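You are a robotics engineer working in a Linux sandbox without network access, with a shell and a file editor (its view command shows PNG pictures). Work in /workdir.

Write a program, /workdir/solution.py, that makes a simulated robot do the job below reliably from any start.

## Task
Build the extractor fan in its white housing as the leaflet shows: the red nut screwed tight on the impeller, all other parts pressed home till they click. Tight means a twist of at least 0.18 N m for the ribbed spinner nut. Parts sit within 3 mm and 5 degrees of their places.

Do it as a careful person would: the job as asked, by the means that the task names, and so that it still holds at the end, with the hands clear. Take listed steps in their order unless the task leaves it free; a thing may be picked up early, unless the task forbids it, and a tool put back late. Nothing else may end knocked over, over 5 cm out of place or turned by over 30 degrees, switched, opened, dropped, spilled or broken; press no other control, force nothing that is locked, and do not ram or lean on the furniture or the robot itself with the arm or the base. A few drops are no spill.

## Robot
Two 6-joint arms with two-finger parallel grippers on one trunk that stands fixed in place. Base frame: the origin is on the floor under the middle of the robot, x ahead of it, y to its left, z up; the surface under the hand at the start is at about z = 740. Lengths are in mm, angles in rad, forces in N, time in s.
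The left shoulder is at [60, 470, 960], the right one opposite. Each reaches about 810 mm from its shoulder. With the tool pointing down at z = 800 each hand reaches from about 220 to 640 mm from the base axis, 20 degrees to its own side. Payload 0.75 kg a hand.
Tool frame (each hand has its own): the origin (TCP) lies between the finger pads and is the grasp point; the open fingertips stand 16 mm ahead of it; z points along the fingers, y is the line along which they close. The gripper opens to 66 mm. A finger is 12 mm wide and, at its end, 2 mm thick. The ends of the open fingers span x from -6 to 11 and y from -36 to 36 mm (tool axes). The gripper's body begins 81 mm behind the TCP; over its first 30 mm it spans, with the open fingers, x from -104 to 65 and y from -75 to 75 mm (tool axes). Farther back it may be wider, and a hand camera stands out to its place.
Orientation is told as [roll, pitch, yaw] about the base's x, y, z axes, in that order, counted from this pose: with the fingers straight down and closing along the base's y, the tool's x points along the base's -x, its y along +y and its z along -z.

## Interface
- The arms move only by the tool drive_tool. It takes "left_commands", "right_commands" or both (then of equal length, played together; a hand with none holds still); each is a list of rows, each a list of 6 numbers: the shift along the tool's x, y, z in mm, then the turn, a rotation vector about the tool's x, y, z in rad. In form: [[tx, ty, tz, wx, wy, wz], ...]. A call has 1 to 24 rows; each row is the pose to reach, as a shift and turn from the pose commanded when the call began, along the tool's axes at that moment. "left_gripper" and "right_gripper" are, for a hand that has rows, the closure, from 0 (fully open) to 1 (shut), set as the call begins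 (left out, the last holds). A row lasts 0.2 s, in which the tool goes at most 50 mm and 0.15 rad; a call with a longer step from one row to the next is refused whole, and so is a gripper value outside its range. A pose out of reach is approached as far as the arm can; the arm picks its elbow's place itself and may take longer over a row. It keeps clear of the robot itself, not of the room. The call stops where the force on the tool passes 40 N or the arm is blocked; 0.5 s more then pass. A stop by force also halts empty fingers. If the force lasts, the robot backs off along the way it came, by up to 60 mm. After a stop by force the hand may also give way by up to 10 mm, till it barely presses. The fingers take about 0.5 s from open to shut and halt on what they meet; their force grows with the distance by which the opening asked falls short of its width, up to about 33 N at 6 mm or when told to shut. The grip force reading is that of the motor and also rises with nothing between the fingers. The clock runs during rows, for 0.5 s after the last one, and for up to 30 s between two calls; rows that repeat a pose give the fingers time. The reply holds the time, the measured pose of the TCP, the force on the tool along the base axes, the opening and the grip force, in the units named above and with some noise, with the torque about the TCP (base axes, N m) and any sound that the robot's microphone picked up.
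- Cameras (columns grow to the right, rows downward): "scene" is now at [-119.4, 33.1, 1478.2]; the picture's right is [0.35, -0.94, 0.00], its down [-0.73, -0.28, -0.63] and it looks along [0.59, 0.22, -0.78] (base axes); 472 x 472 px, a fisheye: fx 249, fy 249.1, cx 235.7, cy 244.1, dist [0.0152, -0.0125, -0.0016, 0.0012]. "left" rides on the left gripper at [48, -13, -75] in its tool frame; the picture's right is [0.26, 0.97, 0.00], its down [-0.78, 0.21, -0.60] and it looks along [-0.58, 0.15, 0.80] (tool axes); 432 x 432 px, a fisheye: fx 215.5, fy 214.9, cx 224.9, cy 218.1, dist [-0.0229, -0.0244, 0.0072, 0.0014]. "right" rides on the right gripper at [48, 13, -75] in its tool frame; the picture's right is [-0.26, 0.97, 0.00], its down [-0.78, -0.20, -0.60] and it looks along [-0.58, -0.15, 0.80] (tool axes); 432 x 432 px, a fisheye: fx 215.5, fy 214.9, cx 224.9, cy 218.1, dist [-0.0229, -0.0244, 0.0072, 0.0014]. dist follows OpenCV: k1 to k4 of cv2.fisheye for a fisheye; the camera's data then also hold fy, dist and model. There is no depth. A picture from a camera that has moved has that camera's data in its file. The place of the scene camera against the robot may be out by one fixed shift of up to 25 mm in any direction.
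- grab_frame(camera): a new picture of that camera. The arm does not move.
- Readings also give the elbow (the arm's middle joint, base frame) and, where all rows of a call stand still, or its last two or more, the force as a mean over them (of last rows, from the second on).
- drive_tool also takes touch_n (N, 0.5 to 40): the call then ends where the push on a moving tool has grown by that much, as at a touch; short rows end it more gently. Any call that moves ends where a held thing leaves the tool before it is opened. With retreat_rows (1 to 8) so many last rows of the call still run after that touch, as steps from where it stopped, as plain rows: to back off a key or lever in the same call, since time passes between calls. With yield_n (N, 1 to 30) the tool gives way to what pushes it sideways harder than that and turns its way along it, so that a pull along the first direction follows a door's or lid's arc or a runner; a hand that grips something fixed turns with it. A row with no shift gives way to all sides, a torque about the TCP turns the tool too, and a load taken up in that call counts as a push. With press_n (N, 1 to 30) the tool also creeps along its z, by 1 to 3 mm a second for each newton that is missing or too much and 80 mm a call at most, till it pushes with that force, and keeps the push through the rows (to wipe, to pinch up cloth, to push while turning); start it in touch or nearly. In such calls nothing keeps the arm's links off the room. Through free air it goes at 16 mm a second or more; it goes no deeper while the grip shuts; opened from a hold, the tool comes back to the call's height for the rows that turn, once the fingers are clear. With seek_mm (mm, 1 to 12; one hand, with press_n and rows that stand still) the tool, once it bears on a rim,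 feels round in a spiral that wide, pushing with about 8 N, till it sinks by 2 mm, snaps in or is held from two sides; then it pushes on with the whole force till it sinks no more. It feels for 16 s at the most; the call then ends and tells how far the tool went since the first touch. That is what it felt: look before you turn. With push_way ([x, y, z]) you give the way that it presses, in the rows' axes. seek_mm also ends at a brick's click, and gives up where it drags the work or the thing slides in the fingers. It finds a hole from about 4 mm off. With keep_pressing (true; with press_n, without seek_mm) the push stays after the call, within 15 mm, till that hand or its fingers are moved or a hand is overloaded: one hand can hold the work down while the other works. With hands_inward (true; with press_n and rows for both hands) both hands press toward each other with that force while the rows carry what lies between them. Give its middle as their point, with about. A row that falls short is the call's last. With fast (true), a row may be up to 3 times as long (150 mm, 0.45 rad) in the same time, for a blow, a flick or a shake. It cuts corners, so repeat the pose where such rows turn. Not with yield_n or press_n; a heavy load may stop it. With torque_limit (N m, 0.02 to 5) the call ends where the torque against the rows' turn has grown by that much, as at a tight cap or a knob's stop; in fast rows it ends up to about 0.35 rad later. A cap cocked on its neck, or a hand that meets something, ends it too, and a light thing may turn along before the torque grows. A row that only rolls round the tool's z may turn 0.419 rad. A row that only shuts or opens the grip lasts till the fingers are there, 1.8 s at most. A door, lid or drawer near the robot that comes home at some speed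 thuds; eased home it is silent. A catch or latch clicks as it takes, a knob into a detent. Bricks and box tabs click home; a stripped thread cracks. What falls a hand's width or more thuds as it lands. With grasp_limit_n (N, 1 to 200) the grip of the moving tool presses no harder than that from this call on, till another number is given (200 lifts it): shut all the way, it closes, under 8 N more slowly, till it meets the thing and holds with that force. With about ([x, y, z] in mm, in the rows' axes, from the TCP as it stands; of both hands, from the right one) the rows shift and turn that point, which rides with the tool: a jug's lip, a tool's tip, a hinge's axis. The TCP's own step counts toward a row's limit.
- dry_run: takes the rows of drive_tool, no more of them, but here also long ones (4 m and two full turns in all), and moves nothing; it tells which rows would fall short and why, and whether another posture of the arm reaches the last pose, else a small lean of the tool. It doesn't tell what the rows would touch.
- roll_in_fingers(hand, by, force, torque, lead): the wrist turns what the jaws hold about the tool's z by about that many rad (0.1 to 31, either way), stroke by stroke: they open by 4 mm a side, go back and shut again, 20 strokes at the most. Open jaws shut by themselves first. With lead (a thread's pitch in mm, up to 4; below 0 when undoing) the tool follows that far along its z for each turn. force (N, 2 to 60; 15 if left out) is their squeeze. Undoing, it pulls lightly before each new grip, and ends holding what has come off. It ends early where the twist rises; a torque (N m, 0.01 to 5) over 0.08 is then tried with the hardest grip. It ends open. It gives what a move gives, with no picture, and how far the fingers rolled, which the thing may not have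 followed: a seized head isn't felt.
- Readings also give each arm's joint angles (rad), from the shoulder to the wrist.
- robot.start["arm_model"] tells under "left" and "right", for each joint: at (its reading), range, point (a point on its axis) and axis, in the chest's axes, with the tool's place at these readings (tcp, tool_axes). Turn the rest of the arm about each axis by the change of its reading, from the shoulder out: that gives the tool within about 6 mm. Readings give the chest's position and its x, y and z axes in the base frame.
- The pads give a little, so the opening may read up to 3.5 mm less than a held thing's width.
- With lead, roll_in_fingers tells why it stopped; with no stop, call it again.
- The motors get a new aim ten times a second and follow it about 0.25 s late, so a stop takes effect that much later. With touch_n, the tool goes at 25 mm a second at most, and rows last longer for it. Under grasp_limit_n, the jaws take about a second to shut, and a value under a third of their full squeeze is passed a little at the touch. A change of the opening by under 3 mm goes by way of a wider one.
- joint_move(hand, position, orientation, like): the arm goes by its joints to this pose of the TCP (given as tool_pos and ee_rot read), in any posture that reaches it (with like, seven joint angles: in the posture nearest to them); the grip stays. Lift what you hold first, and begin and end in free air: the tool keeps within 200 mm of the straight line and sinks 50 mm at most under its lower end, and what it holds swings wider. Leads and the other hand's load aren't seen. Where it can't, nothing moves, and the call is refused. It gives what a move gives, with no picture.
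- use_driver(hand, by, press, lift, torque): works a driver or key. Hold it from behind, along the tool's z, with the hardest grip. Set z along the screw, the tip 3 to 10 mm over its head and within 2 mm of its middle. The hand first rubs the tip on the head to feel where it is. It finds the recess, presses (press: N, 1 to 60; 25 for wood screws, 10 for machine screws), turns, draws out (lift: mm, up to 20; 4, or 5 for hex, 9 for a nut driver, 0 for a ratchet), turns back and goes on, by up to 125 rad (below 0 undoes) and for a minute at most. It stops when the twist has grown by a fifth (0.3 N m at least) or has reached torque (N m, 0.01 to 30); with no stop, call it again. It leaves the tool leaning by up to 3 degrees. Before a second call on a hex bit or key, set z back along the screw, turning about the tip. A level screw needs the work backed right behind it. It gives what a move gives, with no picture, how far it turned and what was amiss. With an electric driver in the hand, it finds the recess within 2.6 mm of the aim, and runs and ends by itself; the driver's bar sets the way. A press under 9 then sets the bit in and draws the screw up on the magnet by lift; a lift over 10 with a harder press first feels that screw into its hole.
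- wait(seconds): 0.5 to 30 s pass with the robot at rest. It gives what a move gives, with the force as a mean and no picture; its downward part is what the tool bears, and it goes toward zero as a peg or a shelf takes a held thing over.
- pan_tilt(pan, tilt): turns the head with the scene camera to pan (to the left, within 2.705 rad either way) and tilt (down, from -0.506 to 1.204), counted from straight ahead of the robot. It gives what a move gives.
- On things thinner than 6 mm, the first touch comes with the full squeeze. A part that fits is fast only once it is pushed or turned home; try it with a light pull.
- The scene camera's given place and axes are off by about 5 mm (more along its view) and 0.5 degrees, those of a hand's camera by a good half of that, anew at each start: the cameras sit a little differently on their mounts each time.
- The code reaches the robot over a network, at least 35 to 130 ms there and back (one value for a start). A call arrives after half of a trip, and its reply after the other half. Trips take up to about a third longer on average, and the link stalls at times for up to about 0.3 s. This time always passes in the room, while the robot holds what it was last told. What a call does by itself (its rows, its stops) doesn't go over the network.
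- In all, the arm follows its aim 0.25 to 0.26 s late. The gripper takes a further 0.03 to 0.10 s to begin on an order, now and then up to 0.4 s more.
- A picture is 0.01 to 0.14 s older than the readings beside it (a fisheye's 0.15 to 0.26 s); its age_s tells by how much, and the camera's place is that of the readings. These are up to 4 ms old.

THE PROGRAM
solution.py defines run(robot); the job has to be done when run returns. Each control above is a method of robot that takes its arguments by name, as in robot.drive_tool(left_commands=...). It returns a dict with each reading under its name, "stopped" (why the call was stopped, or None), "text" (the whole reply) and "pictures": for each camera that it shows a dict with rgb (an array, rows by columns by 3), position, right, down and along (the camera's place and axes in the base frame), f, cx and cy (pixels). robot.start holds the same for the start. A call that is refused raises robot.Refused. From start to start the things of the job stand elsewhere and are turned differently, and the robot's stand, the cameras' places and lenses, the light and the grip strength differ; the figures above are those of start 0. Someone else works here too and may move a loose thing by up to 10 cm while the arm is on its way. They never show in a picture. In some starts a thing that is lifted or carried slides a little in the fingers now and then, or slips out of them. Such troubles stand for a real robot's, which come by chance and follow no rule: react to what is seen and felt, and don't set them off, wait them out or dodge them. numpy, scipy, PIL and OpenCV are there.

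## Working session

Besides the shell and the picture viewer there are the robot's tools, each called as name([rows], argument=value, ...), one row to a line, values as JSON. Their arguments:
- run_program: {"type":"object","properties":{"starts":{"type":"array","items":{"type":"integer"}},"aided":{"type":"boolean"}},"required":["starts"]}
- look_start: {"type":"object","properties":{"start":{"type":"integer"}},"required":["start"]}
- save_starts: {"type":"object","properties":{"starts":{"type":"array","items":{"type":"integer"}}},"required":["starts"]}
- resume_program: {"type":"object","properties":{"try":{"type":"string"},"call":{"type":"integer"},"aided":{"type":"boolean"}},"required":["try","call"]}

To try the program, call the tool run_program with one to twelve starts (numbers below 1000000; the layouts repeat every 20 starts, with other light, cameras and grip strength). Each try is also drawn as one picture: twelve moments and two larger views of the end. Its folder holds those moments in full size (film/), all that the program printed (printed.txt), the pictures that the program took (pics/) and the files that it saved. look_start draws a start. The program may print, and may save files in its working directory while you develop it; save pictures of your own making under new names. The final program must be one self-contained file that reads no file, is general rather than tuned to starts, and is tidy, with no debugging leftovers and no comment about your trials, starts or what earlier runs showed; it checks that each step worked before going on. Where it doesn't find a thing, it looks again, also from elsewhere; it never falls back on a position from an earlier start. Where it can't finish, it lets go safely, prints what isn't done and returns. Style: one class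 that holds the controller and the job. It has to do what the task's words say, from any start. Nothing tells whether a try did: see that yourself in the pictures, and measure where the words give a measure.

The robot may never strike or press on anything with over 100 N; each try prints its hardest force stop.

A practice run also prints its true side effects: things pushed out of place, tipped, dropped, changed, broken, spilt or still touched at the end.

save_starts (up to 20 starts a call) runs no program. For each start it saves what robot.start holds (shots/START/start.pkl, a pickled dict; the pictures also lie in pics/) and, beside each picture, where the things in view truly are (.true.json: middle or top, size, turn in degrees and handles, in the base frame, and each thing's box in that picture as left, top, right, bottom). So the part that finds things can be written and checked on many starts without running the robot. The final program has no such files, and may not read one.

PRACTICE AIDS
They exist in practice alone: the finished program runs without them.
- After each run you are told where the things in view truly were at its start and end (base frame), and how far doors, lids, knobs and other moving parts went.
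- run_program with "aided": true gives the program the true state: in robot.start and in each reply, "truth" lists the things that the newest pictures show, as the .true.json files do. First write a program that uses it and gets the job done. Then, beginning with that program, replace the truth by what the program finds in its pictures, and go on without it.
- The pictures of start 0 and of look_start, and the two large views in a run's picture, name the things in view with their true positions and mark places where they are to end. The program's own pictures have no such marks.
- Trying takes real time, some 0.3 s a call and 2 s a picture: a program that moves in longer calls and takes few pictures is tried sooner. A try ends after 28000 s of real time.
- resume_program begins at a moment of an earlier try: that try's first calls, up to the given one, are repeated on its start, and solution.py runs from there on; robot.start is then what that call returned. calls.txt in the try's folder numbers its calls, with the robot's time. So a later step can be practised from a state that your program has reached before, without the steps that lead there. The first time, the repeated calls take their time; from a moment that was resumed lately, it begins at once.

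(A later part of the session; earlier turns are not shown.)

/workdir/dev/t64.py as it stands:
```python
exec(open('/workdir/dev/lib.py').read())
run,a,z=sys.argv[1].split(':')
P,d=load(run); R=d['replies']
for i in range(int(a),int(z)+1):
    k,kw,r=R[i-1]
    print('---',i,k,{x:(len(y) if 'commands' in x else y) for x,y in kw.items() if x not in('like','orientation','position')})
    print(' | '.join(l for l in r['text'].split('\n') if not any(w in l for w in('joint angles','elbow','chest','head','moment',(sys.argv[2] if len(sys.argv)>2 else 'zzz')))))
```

```bash
cd /workdir && cat mk.sh lg.sh st.sh final.py dev/hooks.py dev/e14.py dev/e19.py dev/e22.py dev/ed.py dev/lib.py; ls; ls runs | tail -30
```

```text
#!/bin/bash
# mk.sh experiment [run checkpoint]
cd /workdir; cat src/[a-y]_*.py dev/hooks.py dev/$1.py > solution.py
if [ -n "$2" ]; then f=$(ls -d runs/$2* | head -1)/ck_$3.pkl; echo "_RESUME='$(base64 -w0 $f)'" >> solution.py; python3 -c "import pickle;print('$f call',pickle.load(open('$f','rb'))[0])"; else echo "_RESUME=None" >> solution.py; fi
python3 -c "import ast;ast.parse(open('solution.py').read())"
#!/bin/bash
grep -v -E "housing (left|right)|picture|calibrated| go |align|watch${2:+|$2}" $(ls -d /workdir/runs/$1* | head -1)/log.txt | cut -d' ' -f2- | tr -s ' ' | cut -c1-190
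#!/bin/bash
for d in /workdir/runs/$1*; do echo "$(basename $d): $(grep -E "Error|stopped in|heard: .*(thud|crack)|Setback|refused" $d/log.txt | sed -E 's/^[0-9.]+ //; s/ slat//; s/\(the readings.*//; s/; the comm.*//' | tr -s ' ' | cut -c1-200 | tr '\n' ';') | $(grep RESULT $d/log.txt | awk '{printf "%s ",$2}') | D: $(grep -E "stroke True" $d/log.txt | grep -o -E "D-?[0-9]+" | tr -d D | tr '\n' ' ')"; done
import ast,glob
s=''.join(open(f).read() for f in sorted(glob.glob('/workdir/src/[a-y]_*.py')))
lines=s.split('\n'); drop=set()
for n in ast.walk(ast.parse(s)):
    if isinstance(n,ast.Expr) and isinstance(n.value,ast.Call) and getattr(n.value.func,'attr','')=='note':
        drop|=set(range(n.lineno-1,n.end_lineno))
s='\n'.join(l for i,l in enumerate(lines) if i not in drop).rstrip('\n')+'\n\n\ndef run(robot):\n    FanBuilder(robot).build()\n'
s=s.replace('\n\nclass Setback','\n\n\n# ---------------------------------------------------------------- the controller and the job\n\n\nclass Setback') if '# ---------------------------------------------------------------- the controller' not in s else s
s=s.replace('except self.robot.Refused as reason:\n            return self.send','except self.robot.Refused:\n            return self.send')
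ast.parse(s); assert 'note(' not in s and '_nut(self' not in s.replace('_nut(self, hand','')
open('/workdir/solution.py','w').write(s); print(len(s.split('\n')),'lines')

import sys as _sys, pickle as _pickle, traceback as _tb, time as _time, base64 as _b64
np.set_printoptions(precision=2,suppress=True,linewidth=220,legacy='1.25')
_LOG=open('log.txt','w'); _PICS=[]
def _fmt(a):
    if isinstance(a,np.ndarray) and a.shape==(4,4): return 'T'+str(np.round(np.r_[a[:3,3],np.degrees(to_twist(a)[3:])],1))
    if isinstance(a,(float,np.floating)): return '%.2f'%a
    return str(a).replace('\n','')
def _state(b): return {k:v for k,v in vars(b).items() if k not in('robot','reply')}
def _note(self,*a):
    if a[0]=='picture':
        p=a[1]; p.index=len(_PICS); _PICS.append(p); p.tools={h:self.tool(h) for h in HANDS}; p.places=dict(self.places); p.held={h:(x.part,x.held) for h,x in self.arms.items()}; a=('picture',p.index,p.hand)
    if a[0]=='checkpoint':
        self.call('wait',seconds=.5); _pickle.dump((self.robot.n,_state(self)),open('ck_%s.pkl'%a[1],'wb'))
    _LOG.write('%.1f c%d '%(self.reply['time'],getattr(self.robot,'n',0))+' '.join(_fmt(x) for x in a)+'\n'); _LOG.flush()
FanBuilder.note=_note
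class _Count:
    def __init__(s,r): s._r=r; s.n=0; s.start=r.start; s.Refused=r.Refused; s.replies=[]; s.last=r.start
    def __getattr__(s,k):
        f=getattr(s._r,k)
        def g(**kw):
            r=f(**kw); s.n+=1
            s.replies.append((k,kw,{a:b for a,b in r.items() if a!='pictures'}))
            if k=='drive_tool':
                for h in HANDS:
                    if h+'_commands' not in kw and norm(np.array(r[h+'_tool_pos'])-s.last[h+'_tool_pos'])>4: _LOG.write('   c%d !! BUMP %s %s\n'%(s.n,h,np.array(r[h+'_tool_pos'])-s.last[h+'_tool_pos']))
            if 'left_tool_pos' in r: s.last=r
            extra=[l for l in r['text'].split('\n') if not any(l.startswith(w) for w in ('left','right','time','chest','head','taken','stops so','waited'))]
            if extra: _LOG.write('   c%d !! %s\n'%(s.n,' | '.join(extra)[:300]))
            if k=='grab_frame': s.last_truth=r.get('truth')
            if k=='grab_frame' and r.get('truth'):
                T=r['truth']['things'] if isinstance(r['truth'],dict) else r['truth']
                now={(t['name'],*t['centre'],t['yaw'],t['tilt']) for t in T}; new=now-getattr(_Count,'seen',set()); _Count.seen=now|getattr(_Count,'seen',set())
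                if new and s.n>8: _LOG.write('   truth '+'; '.join('%s %d %d %d y%d t%d'%((t[0].replace('fan ','').replace(' module','').replace('ribbed spinner ','').replace('grille ',''),)+t[1:]) for t in sorted(new))+'\n')
            return r
        return g
def _dump(b):
    pics=[{k:(v.astype(np.uint8) if k=='rgb' else None if k=='classes' else v) for k,v in vars(p).items() if not k.startswith('_')} for p in _PICS]
    _pickle.dump(dict(pics=pics,replies=b.robot.replies,state=_state(b)),open('dump.pkl','wb'))
def run(robot):
    b=FanBuilder(_Count(robot))
    if _RESUME:
        _Count.seen={(t['name'],*t['centre'],t['yaw'],t['tilt']) for t in robot.start.get('truth') or []}
        b.robot.n,st=_pickle.loads(_b64.b64decode(_RESUME)); st.pop("sounds",0); b.__dict__.update(st); b.take_reading(robot.start)
    try: experiment(b)
    except Exception: _LOG.write(' '.join('%s:%d'%(f.name,f.lineno) for f in _tb.extract_tb(_sys.exc_info()[2]))+' Error '+repr(_sys.exc_info()[1])+'\n'); print(_tb.format_exc()[-120:])
    _LOG.flush(); _dump(b)
def _nut(b,h='right'):
    T={t['name']:t for t in b.robot.grab_frame(camera=h).get('truth') or []}
    g=lambda n:T[n]['yaw'] if n in T else float('nan')
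    n,m,i=g('ribbed spinner nut'),g('fan motor'),g('fan impeller')
    return 'n%.0f m%.0f i%.0f D%.0f z%s'%(n,m,i,(n-m+180)%360-180,T.get('ribbed spinner nut',{}).get('foot_top_z',[0])[0])
def experiment(b):
    if not _RESUME: return b.build()
    try: b.fit_all()
    except Setback as e: print('Stopped',e)
    b.withdraw()
def experiment(b):
    for n in list(JOBS)[:6]: b.done.append(n)
    b.build() if not _RESUME else b.fit_all()
_pick=FanBuilder.pick; _TODO=None
def _pick_and_drop(b,name,g):
    global _TODO,rng
    if _TODO is None:
        rng=np.random.default_rng(int(abs(b.housing[0,3])*1000)%9973); _TODO=list(rng.choice(['motor','nut','capacitor','timer','switch'],2,replace=False))
    ok=_pick(b,name,g)
    if not ok or name not in _TODO: return ok
    _TODO.remove(name); hand=g.hand
    arm=b.arms[hand]; home=(b.tool(hand)@arm.held)[:3,3]
    for k in range(400):
        ax=leaning(rng.uniform(-180,180),rng.uniform(-42,-25)); p=home+np.r_[rng.normal(0,15+k*.4,2),rng.uniform(40,60)]
        T=pose(ax,p+[0,0,20*(name=='motor')])
        if b.reachable(hand,T) and b.room(T,50,b.obstacles())>15 and min(distance(x,y,np.array([[*(T@arm.held)[:2,3],750]])) for x,y in b.obstacles())>45: break
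    else: return ok
    b.go(hand,T); at=(b.tool(hand)@arm.held)[:3,3]; arm.part=None
    b.set_jaws(hand,OPENING); b.places[name]=pose(None,[*at[:2],TABLE]); b.lift(hand,40)
    T=[t for t in b.robot.grab_frame(camera=hand).get('truth') or [] if name in t['name']]
    raise Setback('DROP %s %s'%(name,(T[0]['centre'],T[0]['tilt']) if T else None))
FanBuilder.pick=_pick_and_drop
def experiment(b):
    if not _RESUME: return b.build()
    try: b.fit_all()
    except Setback as e: print('Stopped',e)
    b.withdraw()
def sub(p,old,new):
    s=open(p).read(); assert old in s,(p,old); open(p,'w').write(s.replace(old,new,1))
def cut(p,a,b,new):
    s=open(p).read(); i=s.index(a); j=s.index(b,i) if b else len(s); open(p,'w').write(s[:i]+new+s[j:])
A,B,C,D,E,F,G,H,I=['/workdir/src/'+n+'.py' for n in 'a_geometry b_vision c_models d_control e_seeing f_handling g_job h_slats i_build'.split()]
import sys,glob,pickle,os
sys.path.insert(0,'/workdir/dev')
open('/tmp/all.py','w').write(''.join(open(f).read() for f in sorted(glob.glob('/workdir/src/[a-y]_*.py'))));exec(compile(open('/tmp/all.py').read(),'/tmp/all.py','exec'))
from zoom import tile
np.set_printoptions(precision=2,suppress=True,linewidth=200,legacy='1.25')
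def load(run,replace=False):
    d=pickle.load(open(sorted(glob.glob(f'/workdir/runs/{run}*'))[0]+'/dump.pkl','rb'))
    P=[Record(**p) for p in d['pics']]
    for p in P: p.rgb=p.rgb.astype(np.float32)
    b=FanBuilder.__new__(FanBuilder); b.__dict__.update(d['state']); d['b']=b
    if replace:
        for p in P:
            if hasattr(p,'hand'): p.tool=forward(p.hand,b.true_angles(p.hand,p.q)); p.pose=p.tool@b.arms[p.hand].mount
    return P,d
def view(p,centre,half,size=400,up=(0,0,1),marks=(),gain=1.):
    """pinhole crop looking at centre, half-size in mm, upright"""
    eye=p.pose[:3,3]; z=unit(np.asarray(centre,float)-eye); x=unit(np.cross(z,up)); y=np.cross(z,x); dist=norm(np.asarray(centre)-eye)
    u=(np.arange(size)+.5-size/2)/(size/2)*half
    X=np.asarray(centre)+u[None,:,None]*x+u[:,None,None]*y
    uv=project(p,X).astype(np.float32)
    im=cv2.remap(p.rgb,uv[...,0],uv[...,1],cv2.INTER_CUBIC)
    im=np.clip(255*(np.clip(im,0,255)/255)**(1/gain),0,255).astype(np.uint8)[...,::-1].copy()
    for pts,col in marks:
        d=np.asarray(pts)-eye
        if not len(d): continue
        d=d/(d@z)[:,None]*dist
        for a,b in zip(d@x,d@y):
            if abs(a)<half and abs(b)<half: cv2.circle(im,(int((a/half+1)*size/2*16-8),int((b/half+1)*size/2*16-8)),12,col,-1,cv2.LINE_AA,4)
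    cv2.putText(im,'%s%d d%d'%(getattr(p,'hand','s')[0],getattr(p,'index',0),dist),(2,12),0,.45,(0,255,255))
    return im
def show(ims,cols,name='a'): cv2.imwrite(f'/workdir/v/{name}.png',tile(ims,cols))
def outline(p,model,T,col=(0,255,0),blockers=(),spacing=2.):
    return (apply(T,edge_points(p,model,T,blockers,spacing).points),col)
def crop_ray(p,centre,half,u,v,size=400):
    eye=p.pose[:3,3]; z=unit(np.asarray(centre,float)-eye); x=unit(np.cross(z,(0,0,1))); y=np.cross(z,x)
    return eye,unit(np.asarray(centre)+((u%size)/size*2-1)*half*x+((v%size)/size*2-1)*half*y-eye)
def tri(rs):
    A=sum(np.eye(3)-np.outer(d,d) for e,d in rs); b=sum((np.eye(3)-np.outer(d,d))@e for e,d in rs); X=np.linalg.solve(A,b)
    return X,np.array([norm(np.cross(X-e,d)) for e,d in rs])
def on_axis(ray,xy,r=0.):
    """height where the ray meets the near side of a vertical cylinder (r=0: the axis)"""
    e,d=ray; t=(np.asarray(xy)-e[:2])@d[:2]/(d[:2]@d[:2])-r/norm(d[:2]); return (e+t*d)[2]
def on_z(ray,z):
    e,d=ray; return e+d*(z-e[2])/d[2]
def fit_dims(make,x0,pics,T,spread,free=None,reaches=(3,2,1.5,1.5),cam=.003,blockers=(),hold=2.):
    """fits model dimensions (dict) with the pose and small camera turns"""
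    x=dict(x0); free=list(x) if free is None else free; pics=[Record(**vars(p)) for p in pics]; told=[p.pose.copy() for p in pics]; T0=T.copy()
    for reach in reaches:
        m=make(x); E=[match_edges(p,edge_points(p,m,T,blockers,2.),reach) for p in pics]
        rows=[];res=[];W=[]; n=len(free)+6+3*len(pics)
        for i,(p,e) in enumerate(zip(pics,E)):
            err=edge_error(p,e,T); J=np.zeros((len(err),n))
            for k,key in enumerate(free):
                e2=edge_points(p,make({**x,key:x[key]+.15}),T,blockers,.25); e1=edge_points(p,m,T,blockers,.25)
                from scipy.spatial import cKDTree
                f=lambda ee:(lambda j:((ee.pixels[j]-e.pixels)*e.normal).sum(1))(cKDTree(np.c_[ee.points,ee.normal*3,ee.colour*3]).query(np.c_[e.points,e.normal*3,e.colour*3])[1])
                J[:,k]=np.clip((f(e2)-f(e1))/.15,-4,4)
            for k in range(6): J[:,len(free)+k]=(err-edge_error(p,e,T@from_twist(np.eye(6)[k]*1e-4)))/1e-4
            for k in range(3):
                q=Record(**vars(p)); q.pose=p.pose@from_twist(np.eye(6)[3+k]*1e-4); J[:,len(free)+6+3*i+k]=(err-edge_error(q,e,T))/1e-4
            rows.append(J);res.append(err);W.append(e.weight/(1+(err/(reach/3))**2))
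        J=np.vstack(rows);r=np.concatenate(res);W=np.concatenate(W)
        sp=np.r_[[hold]*len(free),np.maximum(spread,1e-6),[cam]*3*len(pics)]
        cur=np.r_[[x[k]-x0[k] for k in free],to_twist(inverse(T0)@T),np.concatenate([to_twist(inverse(a)@p.pose)[3:] for a,p in zip(told,pics)])]
        Hs=J.T@(J*W[:,None])+np.diag(sp**-2.); dx=np.linalg.solve(Hs,J.T@(W*r)-cur/sp**2)
        for k,key in enumerate(free): x[key]+=dx[k]
        T=T@from_twist(dx[len(free):len(free)+6])
        for i,p in enumerate(pics): p.pose=p.pose@from_twist(np.r_[0,0,0,dx[len(free)+6+3*i:][:3]])
    sd=np.sqrt(np.diag(np.linalg.inv(Hs)))
    print(' '.join('%s=%.2f(%.2f)'%(k,x[k],s) for k,s in zip(free,sd)),'| at',T[:3,3],'yaw %.1f'%np.degrees(yaw_of(T)),'rms %.2f'%np.sqrt((W*r*r).sum()/W.sum()))
    return x,T,pics
def ortho(p,T,x0,x1,y0,y1,s,z=0.,gain=1.,grid=10):
    xs=np.arange(x1,x0,-1/s); ys=np.arange(y1,y0,-1/s); Y,X=np.meshgrid(ys,xs)
    uv=project(p,apply(T,np.stack([X,Y,np.full_like(X,z)],-1))).astype(np.float32)
    im=cv2.remap(p.rgb,uv[...,0],uv[...,1],cv2.INTER_CUBIC); im=(255*(np.clip(im,0,255)/255)**(1/gain)).astype(np.uint8)[...,::-1].copy()
    if grid:
        for x in range(int(np.ceil(x0/grid))*grid,int(x1)+1,grid):
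            for y in range(int(np.ceil(y0/grid))*grid,int(y1)+1,grid): cv2.circle(im,(int(round((y1-y)*s)),int(round((x1-x)*s))),2 if x==0 or y==0 else 1,(0,0,255),-1)
    return im
import json
def truth(start):
    T={}
    for f in glob.glob(f'/workdir/shots/{start%20}/pics/*.true.json'):
        for t in json.load(open(f))['things']: T[(t['name'],tuple(t['centre']))]=t
    out={}
    for key,nm in (('motor','motor'),('impeller','impeller'),('nut','nut'),('capac','capacitor'),('timer','timer'),('switch','switch'),('cover','cover'),('grille','slat')):
        L=sorted([t for (n,c),t in T.items() if key in n],key=lambda t:t['centre'][0])
        for i,t in enumerate(L): out[nm+(str(i) if nm=='slat' else '')]=pose(rot_z(np.radians(t['yaw']+90)),[*t['centre'][:2],t['foot_top_z'][0]])
    return out
bak
dev
final.py
lg.sh
mk.sh
pics
runs
shots
solution.py
src
st.sh
start0
v
066_start72
066_start73
066_start74
066_start75
066_start76
066_start77
066_start78
066_start79
066_start80
066_start81
066_start82
066_start83
067_start72
068_start74
069_start31
069_start53
069_start70
069_start84
069_start85
069_start86
069_start87
069_start88
070_start31
070_start81
070_start86
070_start87
070_start89
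070_start90
070_start91
070_start92
```

```bash
cd /workdir && ./st.sh 070; grep -n -B25 -A12 "slipped" runs/070_start89/log.txt | cut -c1-220 | grep -v -E "picture|align" | head -70; echo ------; grep -n -B25 -A8 "slipped" runs/070_start90/log.txt | cut -c1-220 | grep -v -E "picture|align" | head -60
```

```text
070_start31:  | c125 c188 c249 c308 c395 c465  | D: 
070_start81:  | c123 c186 c280 c376 c446 c515  | D: 
070_start86:  | c121 c183 c252 c312 c381 c476  | D: 
070_start87:  | c123 c187 c251 c340 c433 c602  | D: 
070_start89:  c140 !! stopped in row 3 (left hand): the held thing left the tool;c140 Setback the first slipped out of the fingers;c217 Setback the first did not click home;c274 Setback the first did not click home;c337 Setback the first did not click home;c398 Setback the first did not click home; | c123  | D: 
070_start90:  c336 !! stopped in row 17 (left hand): the held thing left the tool;c336 Setback the fourth slipped out of the fingers;c358 Setback the fourth caught on the rim of a slot;c380 Setback the fourth caught on the rim of a slot;c387 Setback the fourth is not in its slots;c410 Setback the fourth caught on the rim of a slot; | c123 c190 c253 c318  | D: 
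070_start91: c602 Setback the fifth did not go into its slots; | c127 c183 c286 c348 c439 c770  | D: 
070_start92:  | c124 c184 c251 c343 c402 c473  | D: 
114-171.7 c114 measure cover 0.58 213 [ 2.92 -1.26 -7.32 -1.85 -1.11 -0.2 ] T[-0.1 -2.  19.9 -2.3 -0.3 -0.1] [122, 109, 29, 121, 97, 124]
115-173.6 c115 settled right 0 [ 0.52 -0.59 -0.58  0.04 -0.15  0.18]
116-174.6 c116 lower 0.00 [-0.48 -0.01 13.76] 35.50
117-175.6 c117 lower 0 [ 0.48  1.32 11.97] 35.50
118-176.6 c118 lower 0 [-2.59 -0.54  4.8 ] 35.50
119-   c119 !! heard: snap
120-177.5 c119 lower 2.50 [-0.51  0.12  0.56] 35.50
121-182.2 c123 checkpoint coverin
122-182.2 c123 RESULT cover 1
123-183.2 c124 checkpoint cover
124-183.2 c124 go left 55.67 0.00 T[571.8 456.5 857.1  97.3  83.4 -58.5]
125-   truth cover 580 0 827 y-90 t0
127-188.2 c127 near stand 0.70 475 0.01 T[619.  391.  740.5   0.   -0.   -9.1]
129-191.0 c130 near stand 0.55 371 0.57 T[619.2 390.9 740.6  -0.   -0.   -9.2]
131-193.7 c133 near stand 0.58 217 0.84 T[619.3 391.2 740.7  -0.    0.   -9.2]
132-195.0 c134 settled left 1 [-0.11 -0.3  -0.94 -0.11 -0.15 -0.27]
133-197.4 c136 gripped first slat 3.80 [ -4.17  -0.    63.46 -88.88 -88.88  53.41] True
134-199.9 c138 go left 30.21 25.88 T[617.3  63.7 887.8  90.2  85.6 -47.9]
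135-   c140 !! stopped in row 3 (left hand): the held thing left the tool; the commanded pose is now the measured one
136:203.2 c140 Setback the first slat slipped out of the fingers
137-203.2 c140 go left 116.20 0.00 T[400.  330.  980.   29.5 167.5  -2.6]
138-208.5 c142 watch right 170 45 30
139-208.5 c142 go right 27.18 0.00 T[572.2 -22.9 895.3 -58.  140.   15.5]
140-   truth slat 592 389 760 y-99 t0; slat 614 546 742 y-130 t90; slat 619 384 760 y-99 t0; slat 647 379 760 y-99 t0; slat stand 619 384 748 y-99 t0
145-214.5 c148 measure first slat 0.48 79 [-0.01 -0.4   0.72 -0.12  0.    0.01] T[38.  -0.4 31.7 -0.1  0.   0. ] [37, 19, 17, 11, 23, 20, 10, 14, 16, 19, 21, 21, 14, 16, 17, 19]
146-214.5 c148 ends [2.6  2.85]
147-217.0 c149 checkpoint firstin
148-217.0 c149 go right 22.79 0.92 T[618.4   3.8 896.9 -43.6 118.8  22.7]
------
283-432.3 c305 go right 23.42 0.00 T[578.3  -3.5 897.2 -45.4 118.3  23.6]
284-437.3 c309 settled right 1 [-0.48  0.6  -0.77  0.1   0.04  0.27]
285-438.3 c310 lower 0.00 [0.46 0.29 3.31] 0.00
286-439.4 c311 lower 0 [0.61 0.45 1.9 ] 0.00
287-   c312 !! heard: snap
288-440.4 c312 lower 0 [1.04 0.02 0.84] 0.00
289-441.4 c313 lower 0 [ 1.11 -0.    0.73] 0.00
290-442.5 c314 lower 2.50 [ 1.02 -0.02  0.66] 0.00
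291-443.5 c315 lower 5.00 [0.99 0.02 0.61] 0.00
292-444.6 c316 lower 7.50 [ 1.  -0.1  0.5] 0.00
293-447.1 c318 RESULT third slat 4
294-448.2 c319 checkpoint third
295-448.2 c319 go left 61.16 0.00 T[494.3 390.9 855.6  67.8 102.1 -40.8]
296-   truth slat 580 0 846 y-90 t0
298-454.9 c322 near stand 0.81 308 0.01 T[477.2 357.6 739.4   0.   -0.   22.7]
300-457.9 c325 near stand 0.61 387 1.21 T[477.1 357.9 739.6   0.   -0.   22.7]
302-460.6 c328 near stand 0.62 368 0.20 T[477.1 357.8 739.8   0.   -0.   22.7]
303-462.0 c329 settled left 1 [-0.47  0.14 -0.69 -0.05 -0.09  0.15]
304-464.4 c331 gripped fourth slat 3.80 [ 11.79  -0.    33.44 -88.88 -88.88  53.41] True
305-467.2 c333 go right 33.92 0.00 T[ 400.  -330.   980.   -29.5  167.5    2.6]
306-470.7 c334 go left 28.25 24.28 T[561.6  22.6 888.2  89.5  89.2 -53.8]
307-   c336 !! stopped in row 17 (left hand): the held thing left the tool; the commanded pose is now the measured one
308:476.6 c336 Setback the fourth slat slipped out of the fingers
309-476.6 c336 go left 21.81 0.00 T[400.  330.  980.   29.5 167.5  -2.6]
310-481.4 c338 watch right 170 45 30
311-481.4 c338 go right 24.50 0.00 T[514.5 -33.7 892.9 -58.  140.   15.5]
312-   truth slat 692 84 742 y-58 t90; slat stand 475 356 748 y-67 t0
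```

```bash
cd /workdir && grep -l -E "slipped" runs/0[4-7]*/log.txt | while read f; do echo "$f: $(grep -E 'slipped' $f | cut -c1-80 | tr '\n' ';')"; done; ls runs | wc -l; ls runs/070_start89 runs/070_start89/film
```

```text
runs/048_start6/log.txt: 1757.3 c1280 Setback the fifth slat slipped out of the fingers;
runs/050_start31/log.txt: 198.9 c145 Setback the impeller slipped out of the fingers;
runs/063_start51/log.txt: 267.4 c210 Setback the nut slipped out of the fingers;
runs/063_start53/log.txt: 147.6 c99 Setback the motor slipped out of the fingers;
runs/065_start70/log.txt: 144.9 c99 Setback the motor slipped out of the fingers;
runs/066_start83/log.txt: 158.7 c99 Setback the motor slipped out of the fingers;
runs/070_start89/log.txt: 203.2 c140 Setback the first slat slipped out of the fingers;
runs/070_start90/log.txt: 476.6 c336 Setback the fourth slat slipped out of the fingers;
147
runs/070_start89:
calls.txt
ck_cover.pkl
ck_coverin.pkl
ck_firstin.pkl
ck_survey.pkl
dump.pkl
film
film.png
log.txt
pics
printed.txt
solution.py

runs/070_start89/film:
00_0s.png
01_26s.png
02_53s.png
03_78s.png
04_114s.png
05_149s.png
06_176s.png
07_220s.png
08_275s.png
09_339s.png
10_422s.png
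11_500s.png
```

```bash
cd /workdir/dev && python3 t64.py 070_start89:135:141 right | cut -c1-260; python3 t64.py 070_start90:331:337 right | cut -c1-260; grep -n -B12 -A6 slipped ../runs/048_start6/log.txt | cut -c1-200 | grep -v -E "picture|align"
```

```text
--- 135 drive_tool {'left_commands': 1}
time: 195.8 | left_tool_pos: [575.1, 453.1, 775.7] | left_ee_rot: [-0.056, -1.074, -1.661] | left_force: [-1.5, -0.2, -1.1] | left_grip_width: 21.6 | left_finger_force: 0.1 | left joints allow a turn about the tool's z of: [0.873, -5.236]
--- 136 drive_tool {'grasp_limit_n': 200, 'left_gripper': 1.0, 'left_commands': 4}
time: 197.4 | left_tool_pos: [574.9, 453.2, 775.6] | left_ee_rot: [-0.058, -1.074, -1.661] | left_force: [9.5, 3.5, 0.4] | left_mean force: [8.08, 2.24, -0.33] | left_grip_width: 3.8 | left_finger_force: 25.6 | left joints allow a turn about the tool's z of: [
--- 137 drive_tool {'left_commands': 5}
time: 199.0 | left_tool_pos: [574.1, 452.6, 806.2] | left_ee_rot: [-0.065, -1.075, -1.656] | left_force: [19.0, 5.5, -7.2] | left_grip_width: 3.8 | left_finger_force: 26.5 | left joints allow a turn about the tool's z of: [0.873, -5.061]
--- 138 drive_tool {'left_gripper': 1.0, 'left_commands': 2}
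time: 199.9 | left_tool_pos: [574.0, 452.6, 806.4] | left_ee_rot: [-0.065, -1.075, -1.654] | left_force: [16.4, 5.0, -8.0] | left_mean force: [17.45, 5.06, -7.62] | left_grip_width: 3.8 | left_finger_force: 26.5 | left joints allow a turn about the tool's z of
--- 139 drive_tool {'left_commands': 6}
time: 202.1 | left_tool_pos: [574.5, 452.7, 912.8] | left_ee_rot: [-0.059, -1.075, -1.658] | left_force: [-2.2, -0.5, -4.9] | left_grip_width: 5.0 | left_finger_force: 0.1 | left joints allow a turn about the tool's z of: [1.047, -5.061]
--- 140 drive_tool {'left_commands': 18}
time: 203.2 | left_tool_pos: [579.4, 446.8, 909.6] | left_ee_rot: [-0.054, -1.075, -1.651] | left_force: [12.0, 3.9, -1.7] | left_grip_width: 0.0 | left_finger_force: 20.3 | left joints allow a turn about the tool's z of: [1.047, -5.061] | stopped in row 3 (le
--- 141 drive_tool {'left_gripper': 0.0, 'left_commands': 19}
time: 207.7 | left_tool_pos: [397.1, 329.8, 981.3] | left_ee_rot: [-0.009, -0.173, -0.335] | left_force: [10.7, -4.3, 1.5] | left_grip_width: 66.0 | left_finger_force: 0.2 | left joints allow a turn about the tool's z of: [2.967, -2.967]
--- 331 drive_tool {'grasp_limit_n': 200, 'left_gripper': 1.0, 'left_commands': 4}
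time: 464.4 | left_tool_pos: [497.2, 392.4, 779.5] | left_ee_rot: [0.043, -1.107, -1.213] | left_force: [1.9, 1.4, 0.0] | left_mean force: [1.26, 0.97, -0.26] | left_grip_width: 3.8 | left_finger_force: 33.3 | left joints allow a turn about the tool's z of: [0
--- 332 drive_tool {'left_commands': 5}
time: 466.1 | left_tool_pos: [496.5, 392.6, 810.3] | left_ee_rot: [0.028, -1.103, -1.197] | left_force: [8.8, 1.2, -7.6] | left_grip_width: 3.8 | left_finger_force: 33.1 | left joints allow a turn about the tool's z of: [0.349, -5.585]
--- 333 drive_tool {'left_gripper': 1.0, 'left_commands': 2}
time: 467.2 | left_tool_pos: [496.3, 392.5, 810.4] | left_ee_rot: [0.028, -1.103, -1.197] | left_force: [7.1, 1.4, -8.4] | left_mean force: [7.57, 1.07, -7.34] | left_grip_width: 3.8 | left_finger_force: 32.6 | left joints allow a turn about the tool's z of: [
--- 334 drive_tool {'right_gripper': 0.0, 'right_commands': 13}
time: 470.7 | left_tool_pos: [495.6, 392.2, 810.8] | left_ee_rot: [0.026, -1.103, -1.197] | left_force: [4.3, 0.8, -5.9] | left_grip_width: 3.8 | left_finger_force: 32.6
--- 335 drive_tool {'left_commands': 6}
time: 472.6 | left_tool_pos: [494.9, 391.9, 915.3] | left_ee_rot: [0.018, -1.103, -1.196] | left_force: [-1.0, -1.0, -6.4] | left_grip_width: 3.8 | left_finger_force: 33.1 | left joints allow a turn about the tool's z of: [0.698, -5.236]
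--- 336 drive_tool {'left_commands': 17}
time: 476.6 | left_tool_pos: [567.1, 45.0, 897.3] | left_ee_rot: [-0.04, -1.078, -1.539] | left_force: [16.6, -7.9, -3.7] | left_grip_width: 0.0 | left_finger_force: 24.2 | left joints allow a turn about the tool's z of: [1.396, -4.712] | stopped in row 17 (le
--- 337 drive_tool {'left_gripper': 0.0, 'left_commands': 16}
time: 480.6 | left_tool_pos: [396.3, 334.3, 984.7] | left_ee_rot: [-0.016, -0.169, -0.361] | left_force: [7.8, -4.3, 0.7] | left_grip_width: 66.1 | left_finger_force: 0.0 | left joints allow a turn about the tool's z of: [2.967, -2.967]
1006-1736.9 c1258 go left 20.45 15.00 T[547.1   0.4 896.5 101.9 103.2 -38.9]
1007-1739.8 c1261 watch right 200 75 45
1008-1739.8 c1261 go right 22.10 0.00 T[507.5 -93.4 911.7 -85.4 111.3  35.4]
1009-1743.9 c1265 settled left 2 [ 1.06 -0.71  1.82 -0.28 -0.35 -0.19]
1010-   truth slat 541 -1 869 y-90 t5
1015-1747.1 c1270 measure fifth slat 0.62 121 [-0.17 -2.14  0.55 -6.9  -0.17 -0.27] T[-40.   -1.6  53.   -6.7   0.2  -0. ] [46, 75, 38, 19, 34, 26, 34, 56]
1016-1756.3 c1279 settled left 8 [ 2.37 -1.38  5.79  0.37  0.41 -0.38]
1017-   c1280 !! heard: pop
1018:1757.3 c1280 Setback the fifth slat slipped out of the fingers
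1019-run:1710 experiment:1720 build:1662 fit_all:1635 fit_part:1613 fetch_slat:1581 plan_slat:1559 Error IndexError('tuple index out of range')
```

```bash
cd /workdir && for r in 050_start31 063_start51 063_start53 065_start70 066_start83; do echo == $r; grep -B6 -A14 slipped runs/$r/log.txt | grep -E "truth|gripped|go |stopped|slipped" | cut -c1-200; done; cat dev/t76.py
```

```text
== 050_start31
196.8 c144 gripped impeller 23.70
196.8 c144 go left 21.93 6.71 T[580.2   2.3 878.5  50.  130.4 -19.1]
198.9 c145 Setback the impeller slipped out of the fingers
198.9 c145 go left 48.50 0.00 T[615.6 177.8 846.2  56.7 128.1 -21.8]
   truth impeller 623 169 753 y-122 t0
203.4 c149 go left 51.17 0.00 T[566.4 191.7 882.7  63.9 163.3  -2.8]
207.0 c152 go left 44.80 0.00 T[567.4 160.9 882.7  11.8 174.6  -0.5]
210.4 c155 go left 27.79 0.00 T[625.8 163.2 846.6  45.9 131.6 -17.6]
== 063_start51
   c209 !! stopped (right hand): the held thing left the tool; the commanded pose is now the measured one
267.4 c210 Setback the nut slipped out of the fingers
267.4 c210 go right 26.35 0.00 T[ 400.  -330.   980.   -29.5  167.5    2.6]
271.8 c212 go left 41.59 0.00 T[501.5  62.  881.1  83.7 154.3  -3.7]
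   truth nut 580 0 830 y-91 t0
275.9 c215 go left 39.89 0.00 T[486.4  47.6 881.1  33.3 171.9  -1.5]
279.4 c218 go right 142.89 0.00 T[ 380.  -255.   980.    -7.4 -169.8   -0.6]
282.8 c221 go right 142.88 0.00 T[ 380.  -105.   980.    -7.4 -169.8   -0.6]
285.9 c224 go right 142.09 0.00 T[ 380.  -180.  1020.   -36.8  166.2    3.2]
== 063_start53
145.5 c98 gripped motor 6.90
145.5 c98 go left 29.67 33.08 T[579.5   1.9 880.5  50.1 130.6 -19.5]
147.6 c99 Setback the motor slipped out of the fingers
147.6 c99 go left 40.68 0.00 T[412.4  85.2 876.2  79.  118.2 -30.3]
   truth motor 363 54 761 y-61 t90
152.0 c103 go left 67.34 0.00 T[373.2 111.  881.   91.2 150.2  -4. ]
155.7 c106 go left 70.94 0.00 T[365.5  83.9 881.   41.6 170.1  -1.8]
159.2 c109 go left 84.52 0.00 T[ 380.   255.   980.     7.4 -169.8    0.6]
163.0 c112 go left 142.43 0.00 T[ 380.   105.   980.     7.4 -169.8    0.6]
== 065_start70
143.7 c98 gripped motor 6.90
143.7 c98 go left 28.10 30.00 T[522.3 221.2 801.8 134.5 -71.3  51.5]
144.9 c99 Setback the motor slipped out of the fingers
144.9 c99 go left 19.50 0.00 T[400.  330.  980.   29.5 167.5  -2.6]
148.5 c100 go right 45.07 0.00 T[ 599.1 -443.3  830.5  -26.6  131.8   11.3]
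   truth motor 536 225 776 y-77 t0
162.9 c113 gripped nut 24.20
162.9 c113 go right 23.00 0.00 T[ 592.  -466.4  799.7 -158.4  -35.6  -55.7]
   truth nut 548 -439 748 y59 t180
== 066_start83
156.1 c98 gripped motor 6.90
156.1 c98 go left 32.49 33.86 T[583.1  -6.4 878.2  50.5 130.8 -19.4]
   c99 !! stopped in row 6 (left hand): the held thing left the tool; the commanded pose is now the measured one
158.7 c99 Setback the motor slipped out of the fingers
158.7 c99 go left 55.02 0.00 T[356.3 156.  883.2  87.7 152.2  -3.8]
   truth motor 392 133 776 y-97 t0
163.4 c103 go left 52.16 0.00 T[349.8 126.4 883.2  37.8 171.   -1.6]
166.8 c106 go left 29.34 0.00 T[386.6 184.7 808.9 122.1 111.2 -21.5]
176.3 c109 go left 28.29 0.00 T[360.8 136.5 856.3  67.6 161.8  -3. ]
181.2 c112 go left 34.35 0.00 T[343.9 108.6 808.9  -6.5 159.9   1.1]
import re,glob,sys,os
for r in sorted(f for p in sys.argv[1:] for f in glob.glob('/workdir/runs/%s*/log.txt'%p)):
    L=open(r).read().split('\n'); cur=None; name=os.path.basename(os.path.dirname(r)); along=''
    def out():
        if cur and cur.get('s'): print(name[:3]+name[9:],cur['n'],'al',cur['al'],'| low',cur.get('low'),'| sw',' '.join('%.0f'%z for z in cur['s']),'|',' '.join(cur['e']))
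    truth=''
    for l in L:
        m=re.search(r'gripped (\w+) slat \S+ \[(.*?)\]',l)
        if m: along=m[2].split()[2]
        if l.startswith('   truth'):
            t=[x for x in l[9:].split('; ') if x.startswith('slat') and x.split()[1].isdigit() and int(x.split()[3])>830]
            if t: truth=t[0] if len(t)==1 else max(t,key=lambda x:int(x.split()[3]))
        m=re.search(r'c(\d+) measure (\w+) slat .*T\[(.*?)\] \[(.*)\]',l)
        if m and len(m[4].split(','))>20:
            out(); cur=dict(n=m[2][:3]+m[1],al=along[:3],s=[],e=['ey%+.1f'%(float(m[3].split()[1])-int(truth.split()[2])) if truth else '']); continue
        if cur is None: continue
        m=re.search(r' sweep \S+ \[(.*?)\]',l)
        if m: cur['s'].append(float(m[1].split()[2]))
        m=re.search(r' ends (None|\[.*?\])( \[(.*?)\])?',l)
        if m: cur['e'].append('(%s%s %s)'%(' '.join('%.0f'%float(x) for x in m[1].strip('[]').split()) if m[1]!='None' else 'N',' z%.1f'%float(m[3].split()[2]) if m[3] else '',','.join(truth.split()[i] for i in (2,3,5)) if truth else ''))
        if 'heard' in l and len(cur['e'])<3 : cur['e'].append(l.split('heard: ')[1][:4])
        if 'RESULT' in l: out(); cur=None
    out()
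```

```bash
cd /workdir/dev && python3 t76.py 070 | grep -E " fif" | cut -c1-230; echo; python3 t76.py 069 | grep -E " fif" | cut -c1-230; echo; python3 t76.py 070 | grep -v -E " fif" | cut -c1-200
```

```text
07031 fif421 al 20. | low None | sw 5 | ey+1.4 (-0 7 z3.5 0,848,t2) (4 3 0,847,t0)
07081 fif473 al 21. | low None | sw 4 | ey+0.0 (2 2 z4.0 0,849,t2) (3 4 0,847,t0)
07086 fif407 al 44. | low None | sw 12 11 11 10 5 | ey-0.1 (3 14 z4.2 -1,852,t6)
07086 fif435 al 44. | low None | sw 4 | ey+1.9 snap (2 3 z1.9 0,846,t0) (3 3 0,846,t0)
07087 fif461 al 20. | low None | sw 8 8 8 8 8 | ey+1.2 (2 15 z7.5 -6,852,t6)
07087 fif495 al 20. | low None | sw 12 11 8 8 8 | ey+1.1 (2 15 z7.9 -4,852,t6)
07087 fif523 al 20. | low None | sw 15 15 15 15 15 | ey+0.8 (9 16 z11.9 -7,855,t3)
07087 fif556 al 20. | low None | sw 4 | ey+1.6 snap (6 3 z3.8 0,846,t0) (3 3 0,846,t0)
07091 fif466 al 20. | low None | sw 14 14 14 14 12 | ey+0.7 (2 13 z7.7 -3,852,t6)
07091 fif507 al 20. | low None | sw 14 14 14 14 13 | ey+0.3 (2 14 z7.7 -2,852,t6)
07091 fif543 al 20. | low None | sw 14 14 14 14 14 | ey+0.7 (14 15 z14.1 -1,858,t0)
07091 fif576 al 20. | low None | sw 7 7 7 7 7 | ey-0.4 (12 3 z6.7 1,852,t5) (12 2 z6.9 1,852,t5)
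07091 fif612 al 20. | low None | sw 14 14 13 13 13 | ey+2.7 (1 13 z7.3 -2,852,t6)
07091 fif650 al 20. | low None | sw 14 14 14 14 13 | ey+0.9 (3 14 z7.9 -1,852,t5)
07091 fif688 al 20. | low None | sw 17 15 14 14 14 | ey+0.3 (2 14 z8.2 -3,852,t5)
07091 fif724 al 20. | low None | sw 4 | ey+0.9 snap (N z2.9 0,846,t1) (4 1 0,846,t0)
07092 fif431 al 22. | low None | sw 5 | ey+0.6 snap (4 4 z0.9 1,846,t0) (4 3 0,846,t0)

06931 fif1174 al 20. | low None | sw 20 18 14 | ey+1.4 (1 1 z13.8 -4,858,t1) (3 14 -4,852,t6) (1 13 -1,852,t6) (1 0 0,846,t0)
06970 fif1022 al 20. | low None | sw 13 12 4 | ey+0.9 snap (2 2 z2.4 0,846,t0) (3 3 0,846,t0)
06984 fif1022 al 21. | low None | sw 4 | ey+1.8 (3 2 z3.8 -1,847,t1) (4 4 0,847,t0)
06985 fif1101 al 21. | low None | sw 13 13 12 12 3 | ey+1.0 (6 5 z3.4 0,847,t1) (5 5 0,847,t0)
06986 fif1045 al 44. | low None | sw 14 14 14 14 12 | ey+2.6 (1 1 z5.8 -5,852,t6) (2 15 -5,852,t6) (N -11,838,t21) (N -11,838,t21) (N -11,838,t21) (N -11,838,t21)
06987 fif1018 al 20. | low None | sw 14 13 13 13 10 | ey+1.4 (2 14 z7.4 -6,852,t6)
06987 fif1047 al 20. | low None | sw 14 6 3 | ey+0.5 snap (1 4 z2.5 0,846,t0) (1 2 0,846,t0)
06988 fif1079 al 22. | low None | sw 12 3 | ey+1.5 (5 9 z5.6 0,851,t2) (2 3 0,847,t0)

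07031 fir152 al 63. | low None | sw 10 10 9 7 5 | ey-0.9 pop snap (2 2 z3.8 0,849,t6) (1 2 0,847,t0)
07031 sec215 al 63. | low None | sw 10 10 3 | ey-0.3 (7 3 z4.8 -1,852,t2) (1 2 0,847,t0)
07031 thi275 al 63. | low None | sw 5 | ey-0.1 snap (-0 1 z1.7 0,846,t0) (-0 1 0,846,t0)
07031 fou335 al 33. | low None | sw 5 | ey-1.0 snap (1 2 z0.8 0,846,t0) (2 3 0,846,t0)
07081 fir152 al 63. | low None | sw 9 4 | ey-1.1 (6 2 z3.1 0,849,t4) (2 2 0,847,t0)
07081 sec213 al 63. | low None | sw 2 | ey-0.6 (5 2 z2.6 0,848,t2) pop (2 3 0,847,t0)
07081 thi308 al 63. | low None | sw 11 10 4 | ey-0.6 (7 2 z3.6 0,848,t2) pop (3 3 0,847,t0)
07081 fou405 al 20. | low None | sw 6 6 6 6 6 | ey-1.5 (6 1 z3.4 0,849,t3) (4 3 0,847,t0)
07086 fir148 al 63. | low None | sw 2 | ey-0.5 (4 4 z1.7 1,849,t10) (1 2 0,847,t0)
07086 sec211 al 63. | low None | sw 10 10 4 | ey-0.9 (6 2 z2.8 0,849,t2) (2 2 0,847,t0)
07086 thi278 al 63. | low None | sw 10 10 6 3 | ey-1.6 (6 1 z2.9 0,849,t2) (3 3 0,847,t0)
07086 fou338 al 46. | low None | sw 10 10 10 9 8 | ey-0.7 (3 1 z3.1 1,848,t1) (1 2 0,847,t0)
07087 fir149 al 63. | low None | sw 11 10 9 9 7 | ey-0.9 (1 1 z2.3 0,847,t4) (2 2 0,847,t0)
07087 sec214 al 63. | low None | sw 10 10 4 | ey-1.2 (5 1 z3.4 0,849,t3) (2 3 0,847,t0)
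07087 thi278 al 63. | low None | sw 10 10 5 4 | ey-0.7 snap (1 2 z1.2 0,846,t0) (1 2 0,846,t0)
07087 fou368 al 33. | low None | sw 8 8 8 7 6 | ey-1.2 (4 1 z2.7 0,847,t1) pop (4 4 0,847,t0)
07090 fir149 al 62. | low None | sw 10 10 6 2 | ey+0.0 (3 5 z1.4 0,849,t8) (2 2 0,847,t0)
07090 sec217 al 63. | low None | sw 9 10 10 5 | ey-0.3 snap (1 2 z0.7 0,846,t0) (1 2 0,846,t0)
07090 thi279 al 63. | low None | sw 11 11 11 5 4 | ey-0.3 (6 1 z3.4 0,849,t2) (2 2 0,847,t0)
07091 fir153 al 63. | low None | sw 3 | ey-0.2 (4 5 z1.8 0,848,t6) (2 2 0,847,t0)
07091 sec210 al 63. | low None | sw 10 10 13 9 7 | ey-0.8 snap (1 2 z0.6 0,846,t0) (2 3 0,847,t0)
07091 thi313 al 63. | low None | sw 10 10 5 1 | ey-0.7 snap (2 1 z-0.3 0,847,t1) (1 1 0,846,t0)
07091 fou375 al 33. | low None | sw 8 8 8 6 4 | ey-1.1 snap (1 1 z1.2 0,846,t0) (2 3 0,846,t0)
07092 fir151 al 63. | low None | sw 10 9 5 | ey-0.5 (2 4 z2.4 0,849,t8) (2 2 0,847,t0)
07092 sec212 al 63. | low None | sw 10 10 7 6 5 | ey-1.3 snap (1 1 z1.4 0,846,t0) (1 1 0,846,t0)
07092 thi278 al 46. | low None | sw 8 8 8 8 4 | ey-1.0 snap (1 1 z0.3 0,846,t0) (2 2 0,846,t0)
07092 fou369 al 20. | low None | sw 3 | ey+0.1 (2 5 z2.1 0,848,t1) (4 4 0,847,t0)
```

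```bash
cd /workdir && awk '/RESULT fourth/{f=1} f' runs/070_start91/log.txt | grep -v -E "align" | cut -d' ' -f2- | tr -s ' ' | cut -c1-150 | head -120; cat dev/t70.py
```

```text
c439 RESULT fourth slat 5
c440 checkpoint fourth
c440 go left 68.34 0.00 T[509.5 337.8 859. 95. 90. -52.7]
c443 picture 63 left
c443 near stand 0.73 180 0.08 T[452.2 332.4 742.5 -0. 0. -3.2]
c446 picture 64 left
c446 near stand 0.71 314 0.12 T[452.1 332.8 742.8 -0. 0. -3.1]
c449 picture 65 left
c449 near stand 0.63 324 0.55 T[452.2 332.6 742.8 -0. 0. -3.2]
c450 settled left 1 [ 0.38 -0.25 -0.24 -0.15 -0.23 -0.21]
c452 gripped fifth slat 4.00 [ 18.48 -0. 20.8 -91.63 -91.63 50.79] True
c454 go right 29.83 0.00 T[ 400. -330. 980. -29.5 167.5 2.6]
c455 go left 27.56 25.30 T[542.8 10.1 889.5 91.9 92.3 -50.9]
c458 watch right 170 45 45
c458 go right 20.45 0.00 T[482.4 -41.5 902.6 -52.4 126.5 21.7]
c461 settled left 1 [-1.21 0.44 -1.41 0. -0.1 -0.18]
 truth slat 543 -2 872 y-90 t0
c464 picture 66 left
c466 picture 67 right
c466 measure fifth slat 0.72 198 [-0.03 -0.5 0.08 -0.48 -0.06 -0.19] T[-37.2 -1.3 57.3 -0.5 0.2 -0. ] [135, 137, 142, 38, 53, 75, 16, 22, 41, 23, 15, 
c469 settled left 1 [ 0.08 0.37 1.32 -0.06 -0.28 -0.13]
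c470 lower 0.00 [ 0.54 -0.17 16.32] 4.00
c471 lower 0.00 [-0.55 0.1 15.19] 4.00
c472 lower 0.00 [-0.29 -0.09 13.39] 4.00
c473 lower 0.00 [-0.61 -0.49 12.9 ] 4.00
c474 lower 2.50 [-0.59 -0.7 12.6 ] 4.00
c478 settled left 3 [ 0.4 0.2 -0.55 -0.16 -0.05 0.08]
c479 lower 0.00 [-0.35 1.1 16.86] 4.00
c480 lower 0 [ 0.48 1.08 14.59] 4.00
c481 lower 0 [ 0.94 0.2 14.85] 4.00
c482 lower 2.50 [ 0.58 -0.07 14.03] 4.00
c483 lower 2.50 [ 0.74 -0.21 14.05] 4.00
c483 sweep 0.00 [ 2.47 3.78 14.05]
c484 sweep -3.00 [ 2.91 2.71 13.94]
c485 sweep -6.00 [ 2.92 2.11 13.82]
c486 sweep -9.00 [ 2.86 1.35 13.73]
c487 sweep -12.00 [-0.46 -1.58 11.77]
c489 lower 2.50 [-1. -1.79 7.44] 4.00
c490 lower 2.50 [-0.69 -1.5 7.4 ] 4.00
c491 lower 4 [-0.64 -1.58 7.45] 4.00
 truth slat 541 -3 852 y-90 t6
c494 picture 68 right
c494 measure fifth slat 0.62 85 [ 0.12 -2.45 -0.37 2.41 -0.01 0.01] T[-38.5 -4.1 36.6 -5.6 -0. 0. ] [34, 53, 30, 34, 13, 8, 4, 8, 7, 8, 3, 3]
c494 ends [ 1.76 13.43] [-0.6 -1.59 7.65] 54.53
c495 go left 20.36 15.00 T[542.8 10.4 889.7 92. 92.7 -50.6]
c498 watch right 170 45 45
c498 go right 22.44 0.00 T[482.4 -41.5 902.6 -52.4 126.5 21.7]
c502 settled left 2 [ 0.04 -0.55 0.19 -0.15 -0.1 -0.12]
 truth slat 542 -1 871 y-90 t5
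c505 picture 69 left
c507 picture 70 right
c507 measure fifth slat 0.68 172 [-0.18 -1.36 1.13 -5.25 -0.05 -0.11] T[-38. -0.7 55.8 -5.1 -0. 0. ] [66, 69, 20, 22, 23, 116, 28, 48, 26, 17, 7, 20, 
c510 settled left 2 [-0.06 -0.42 -0.92 -0.23 -0.33 -0.4 ]
c511 lower 0.00 [-0.22 -0.22 16.78] 4.00
c512 lower 0 [ 0.13 -0.84 16.27] 4.00
c513 lower 2.50 [ 0.34 -0.75 15.89] 4.00
c515 settled left 1 [ 0.67 0.59 0.74 -0.04 -0.01 0.11]
c516 lower 0.00 [ 0.59 -0.09 15.38] 4.00
c517 lower 0 [ 0.45 -0.02 13.91] 4.00
c518 lower 0 [ 0.39 0.09 14. ] 4.00
c519 lower 2.50 [ 0.61 0.04 13.78] 4.00
c519 sweep 0.00 [ 2.35 4.04 13.78]
c520 sweep -3.00 [ 2.66 2.73 13.84]
c521 sweep -6.00 [ 2.82 2.08 13.58]
c522 sweep -9.00 [ 2.67 1.66 13.59]
c523 sweep -12.00 [-1.02 -1.4 12.88]
c525 lower 2.50 [-0.89 -0.85 9.7 ] 4.00
c526 lower 0.00 [-0.16 0.18 9.69] 4.00
c527 lower 2.50 [ 0.62 -0.79 8.92] 4.00
c528 lower 4 [ 0.04 -0.41 7.59] 4.00
c529 lower 4 [ 0.11 -0.46 7.52] 4.00
 truth slat 542 -2 852 y-89 t6
c532 picture 71 right
c532 measure fifth slat 0.71 99 [ 0.13 -3.73 -0.61 2.19 -0.01 0.03] T[-37.8 -4.2 36.8 -5.8 -0. 0. ] [37, 32, 70, 50, 40, 9, 7, 8, 7, 11, 9, 7]
c532 ends [ 1.7 13.81] [ 0.07 -0.42 7.71] 51.00
c533 go left 20.76 15.00 T[543. 9.3 889.8 95.5 96.4 -46.9]
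c536 watch right 170 45 45
c536 go right 21.74 0.00 T[482.4 -41.5 902.6 -52.4 126.5 21.7]
c538 settled left 0 [ 0.95 0.15 0.62 0.1 -0.03 -0.11]
 truth slat 542 -2 870 y-89 t5
c541 picture 72 left
 truth slat 542 -2 871 y-89 t5
c543 picture 73 right
c543 measure fifth slat 0.62 152 [ 0.1 -1.4 1.22 -5.3 -0.05 0.4 ] T[-38.7 -1.3 55.7 -5.2 -0. 0.5] [90, 93, 20, 30, 40, 88, 31, 30, 31, 10, 17, 30, 81,
c545 settled left 1 [-0.18 -0.12 -0.49 -0.14 0.03 0. ]
c546 lower 0.00 [ 0.91 0.56 17.23] 4.00
c547 lower 0 [ 0.87 0.71 16.71] 4.00
c548 lower 2.50 [ 0.93 0.6 14.35] 4.00
c549 lower 0.00 [ 1.35 -0.09 14.43] 4.00
c550 lower 2.50 [ 1.12 -0.31 13.95] 4.00
c551 settled left 0 [ 0.41 -0.68 0.09 0.02 -0.22 -0.03]
c552 lower 0.00 [ 0.96 0.2 17.32] 4.00
c553 lower 0.00 [-1. 0.4 14.43] 4.00
c554 lower 0 [ 0.26 -0.93 14.02] 4.00
c555 lower 2.50 [ 0.68 -0.58 14.07] 4.00
c555 sweep 0.00 [ 2.42 3.42 14.07]
c556 sweep -3.00 [ 1.73 3.09 14. ]
c557 sweep -6.00 [ 2.17 2.27 13.61]
c558 sweep -9.00 [ 2.36 1.38 13.91]
c559 sweep -12.00 [ 2.11 0.91 13.93]
c561 lower 2.50 [ 1.17 -0.03 14.56] 4.00
c562 lower 4 [ 0.91 -0.28 13.77] 4.00
 truth slat 544 -1 858 y-90 t0
c565 picture 74 right
c565 measure fifth slat 0.58 82 [ 0.41 -2.39 -0.06 7.69 0. -0.02] T[-35.9 -2.5 43.4 -0.3 0. -0. ] [10, 20, 44, 47, 46, 44, 44, 45, 39, 8, 2, 2]
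c565 ends [14.13 14.7 ] [ 1.68 -0.03 14.07] 44.09
c566 go left 20.82 15.00 T[543.3 8. 890. 99.4 99.6 -43.3]
c569 watch right 200 60 45
c569 go right 21.77 0.00 T[478.1 -77.4 913.4 -69.2 119.8 28.7]
c571 settled left 0 [ 0.82 -1.5 1.43 -0.1 0.01 -0.21]
 truth slat 542 0 868 y-90 t0
c574 picture 75 left
c576 picture 76 right
c576 measure fifth slat 0.71 178 [ 0.71 -2.28 -0.66 -1.39 -0.01 -0.29] T[-38.6 -0.4 52.2 -1.2 0. -0.2] [126, 119, 123, 25, 20, 46, 21, 22, 56, 43, 33,
c578 settled left 1 [-0.61 0.09 0.91 -0.13 -0.11 -0.04]
c579 lower 0.00 [ 0.73 -0.11 17.61] 4.00
c580 lower 2.50 [-1.07 -0.19 14.32] 4.00
c581 lower 0.00 [-0.65 1.24 8.78] 4.00
c582 lower 0 [-0.24 -0.44 8.23] 4.00
c583 lower 2.50 [-0.2 -0.99 6.86] 4.00
exec(open('/workdir/dev/lib.py').read())
import re
ims=[]
for spec in sys.argv[1:]:
    run,calls,c=spec.split(':'); c=np.array(c.split(','),float); P,d=load(run)
    L=open(sorted(glob.glob(f'/workdir/runs/{run}*'))[0]+'/log.txt').read()
    pics=[(int(a),int(b)) for a,b in re.findall(r' c(\d+) picture (\d+)',L)]
    a,z=map(int,calls.split('-'))
    for call,i in pics:
        if a<=call<=z: ims.append(view(P[i],c[:3],c[3] if len(c)>3 else 30,200))
show(ims[:18],6)
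```

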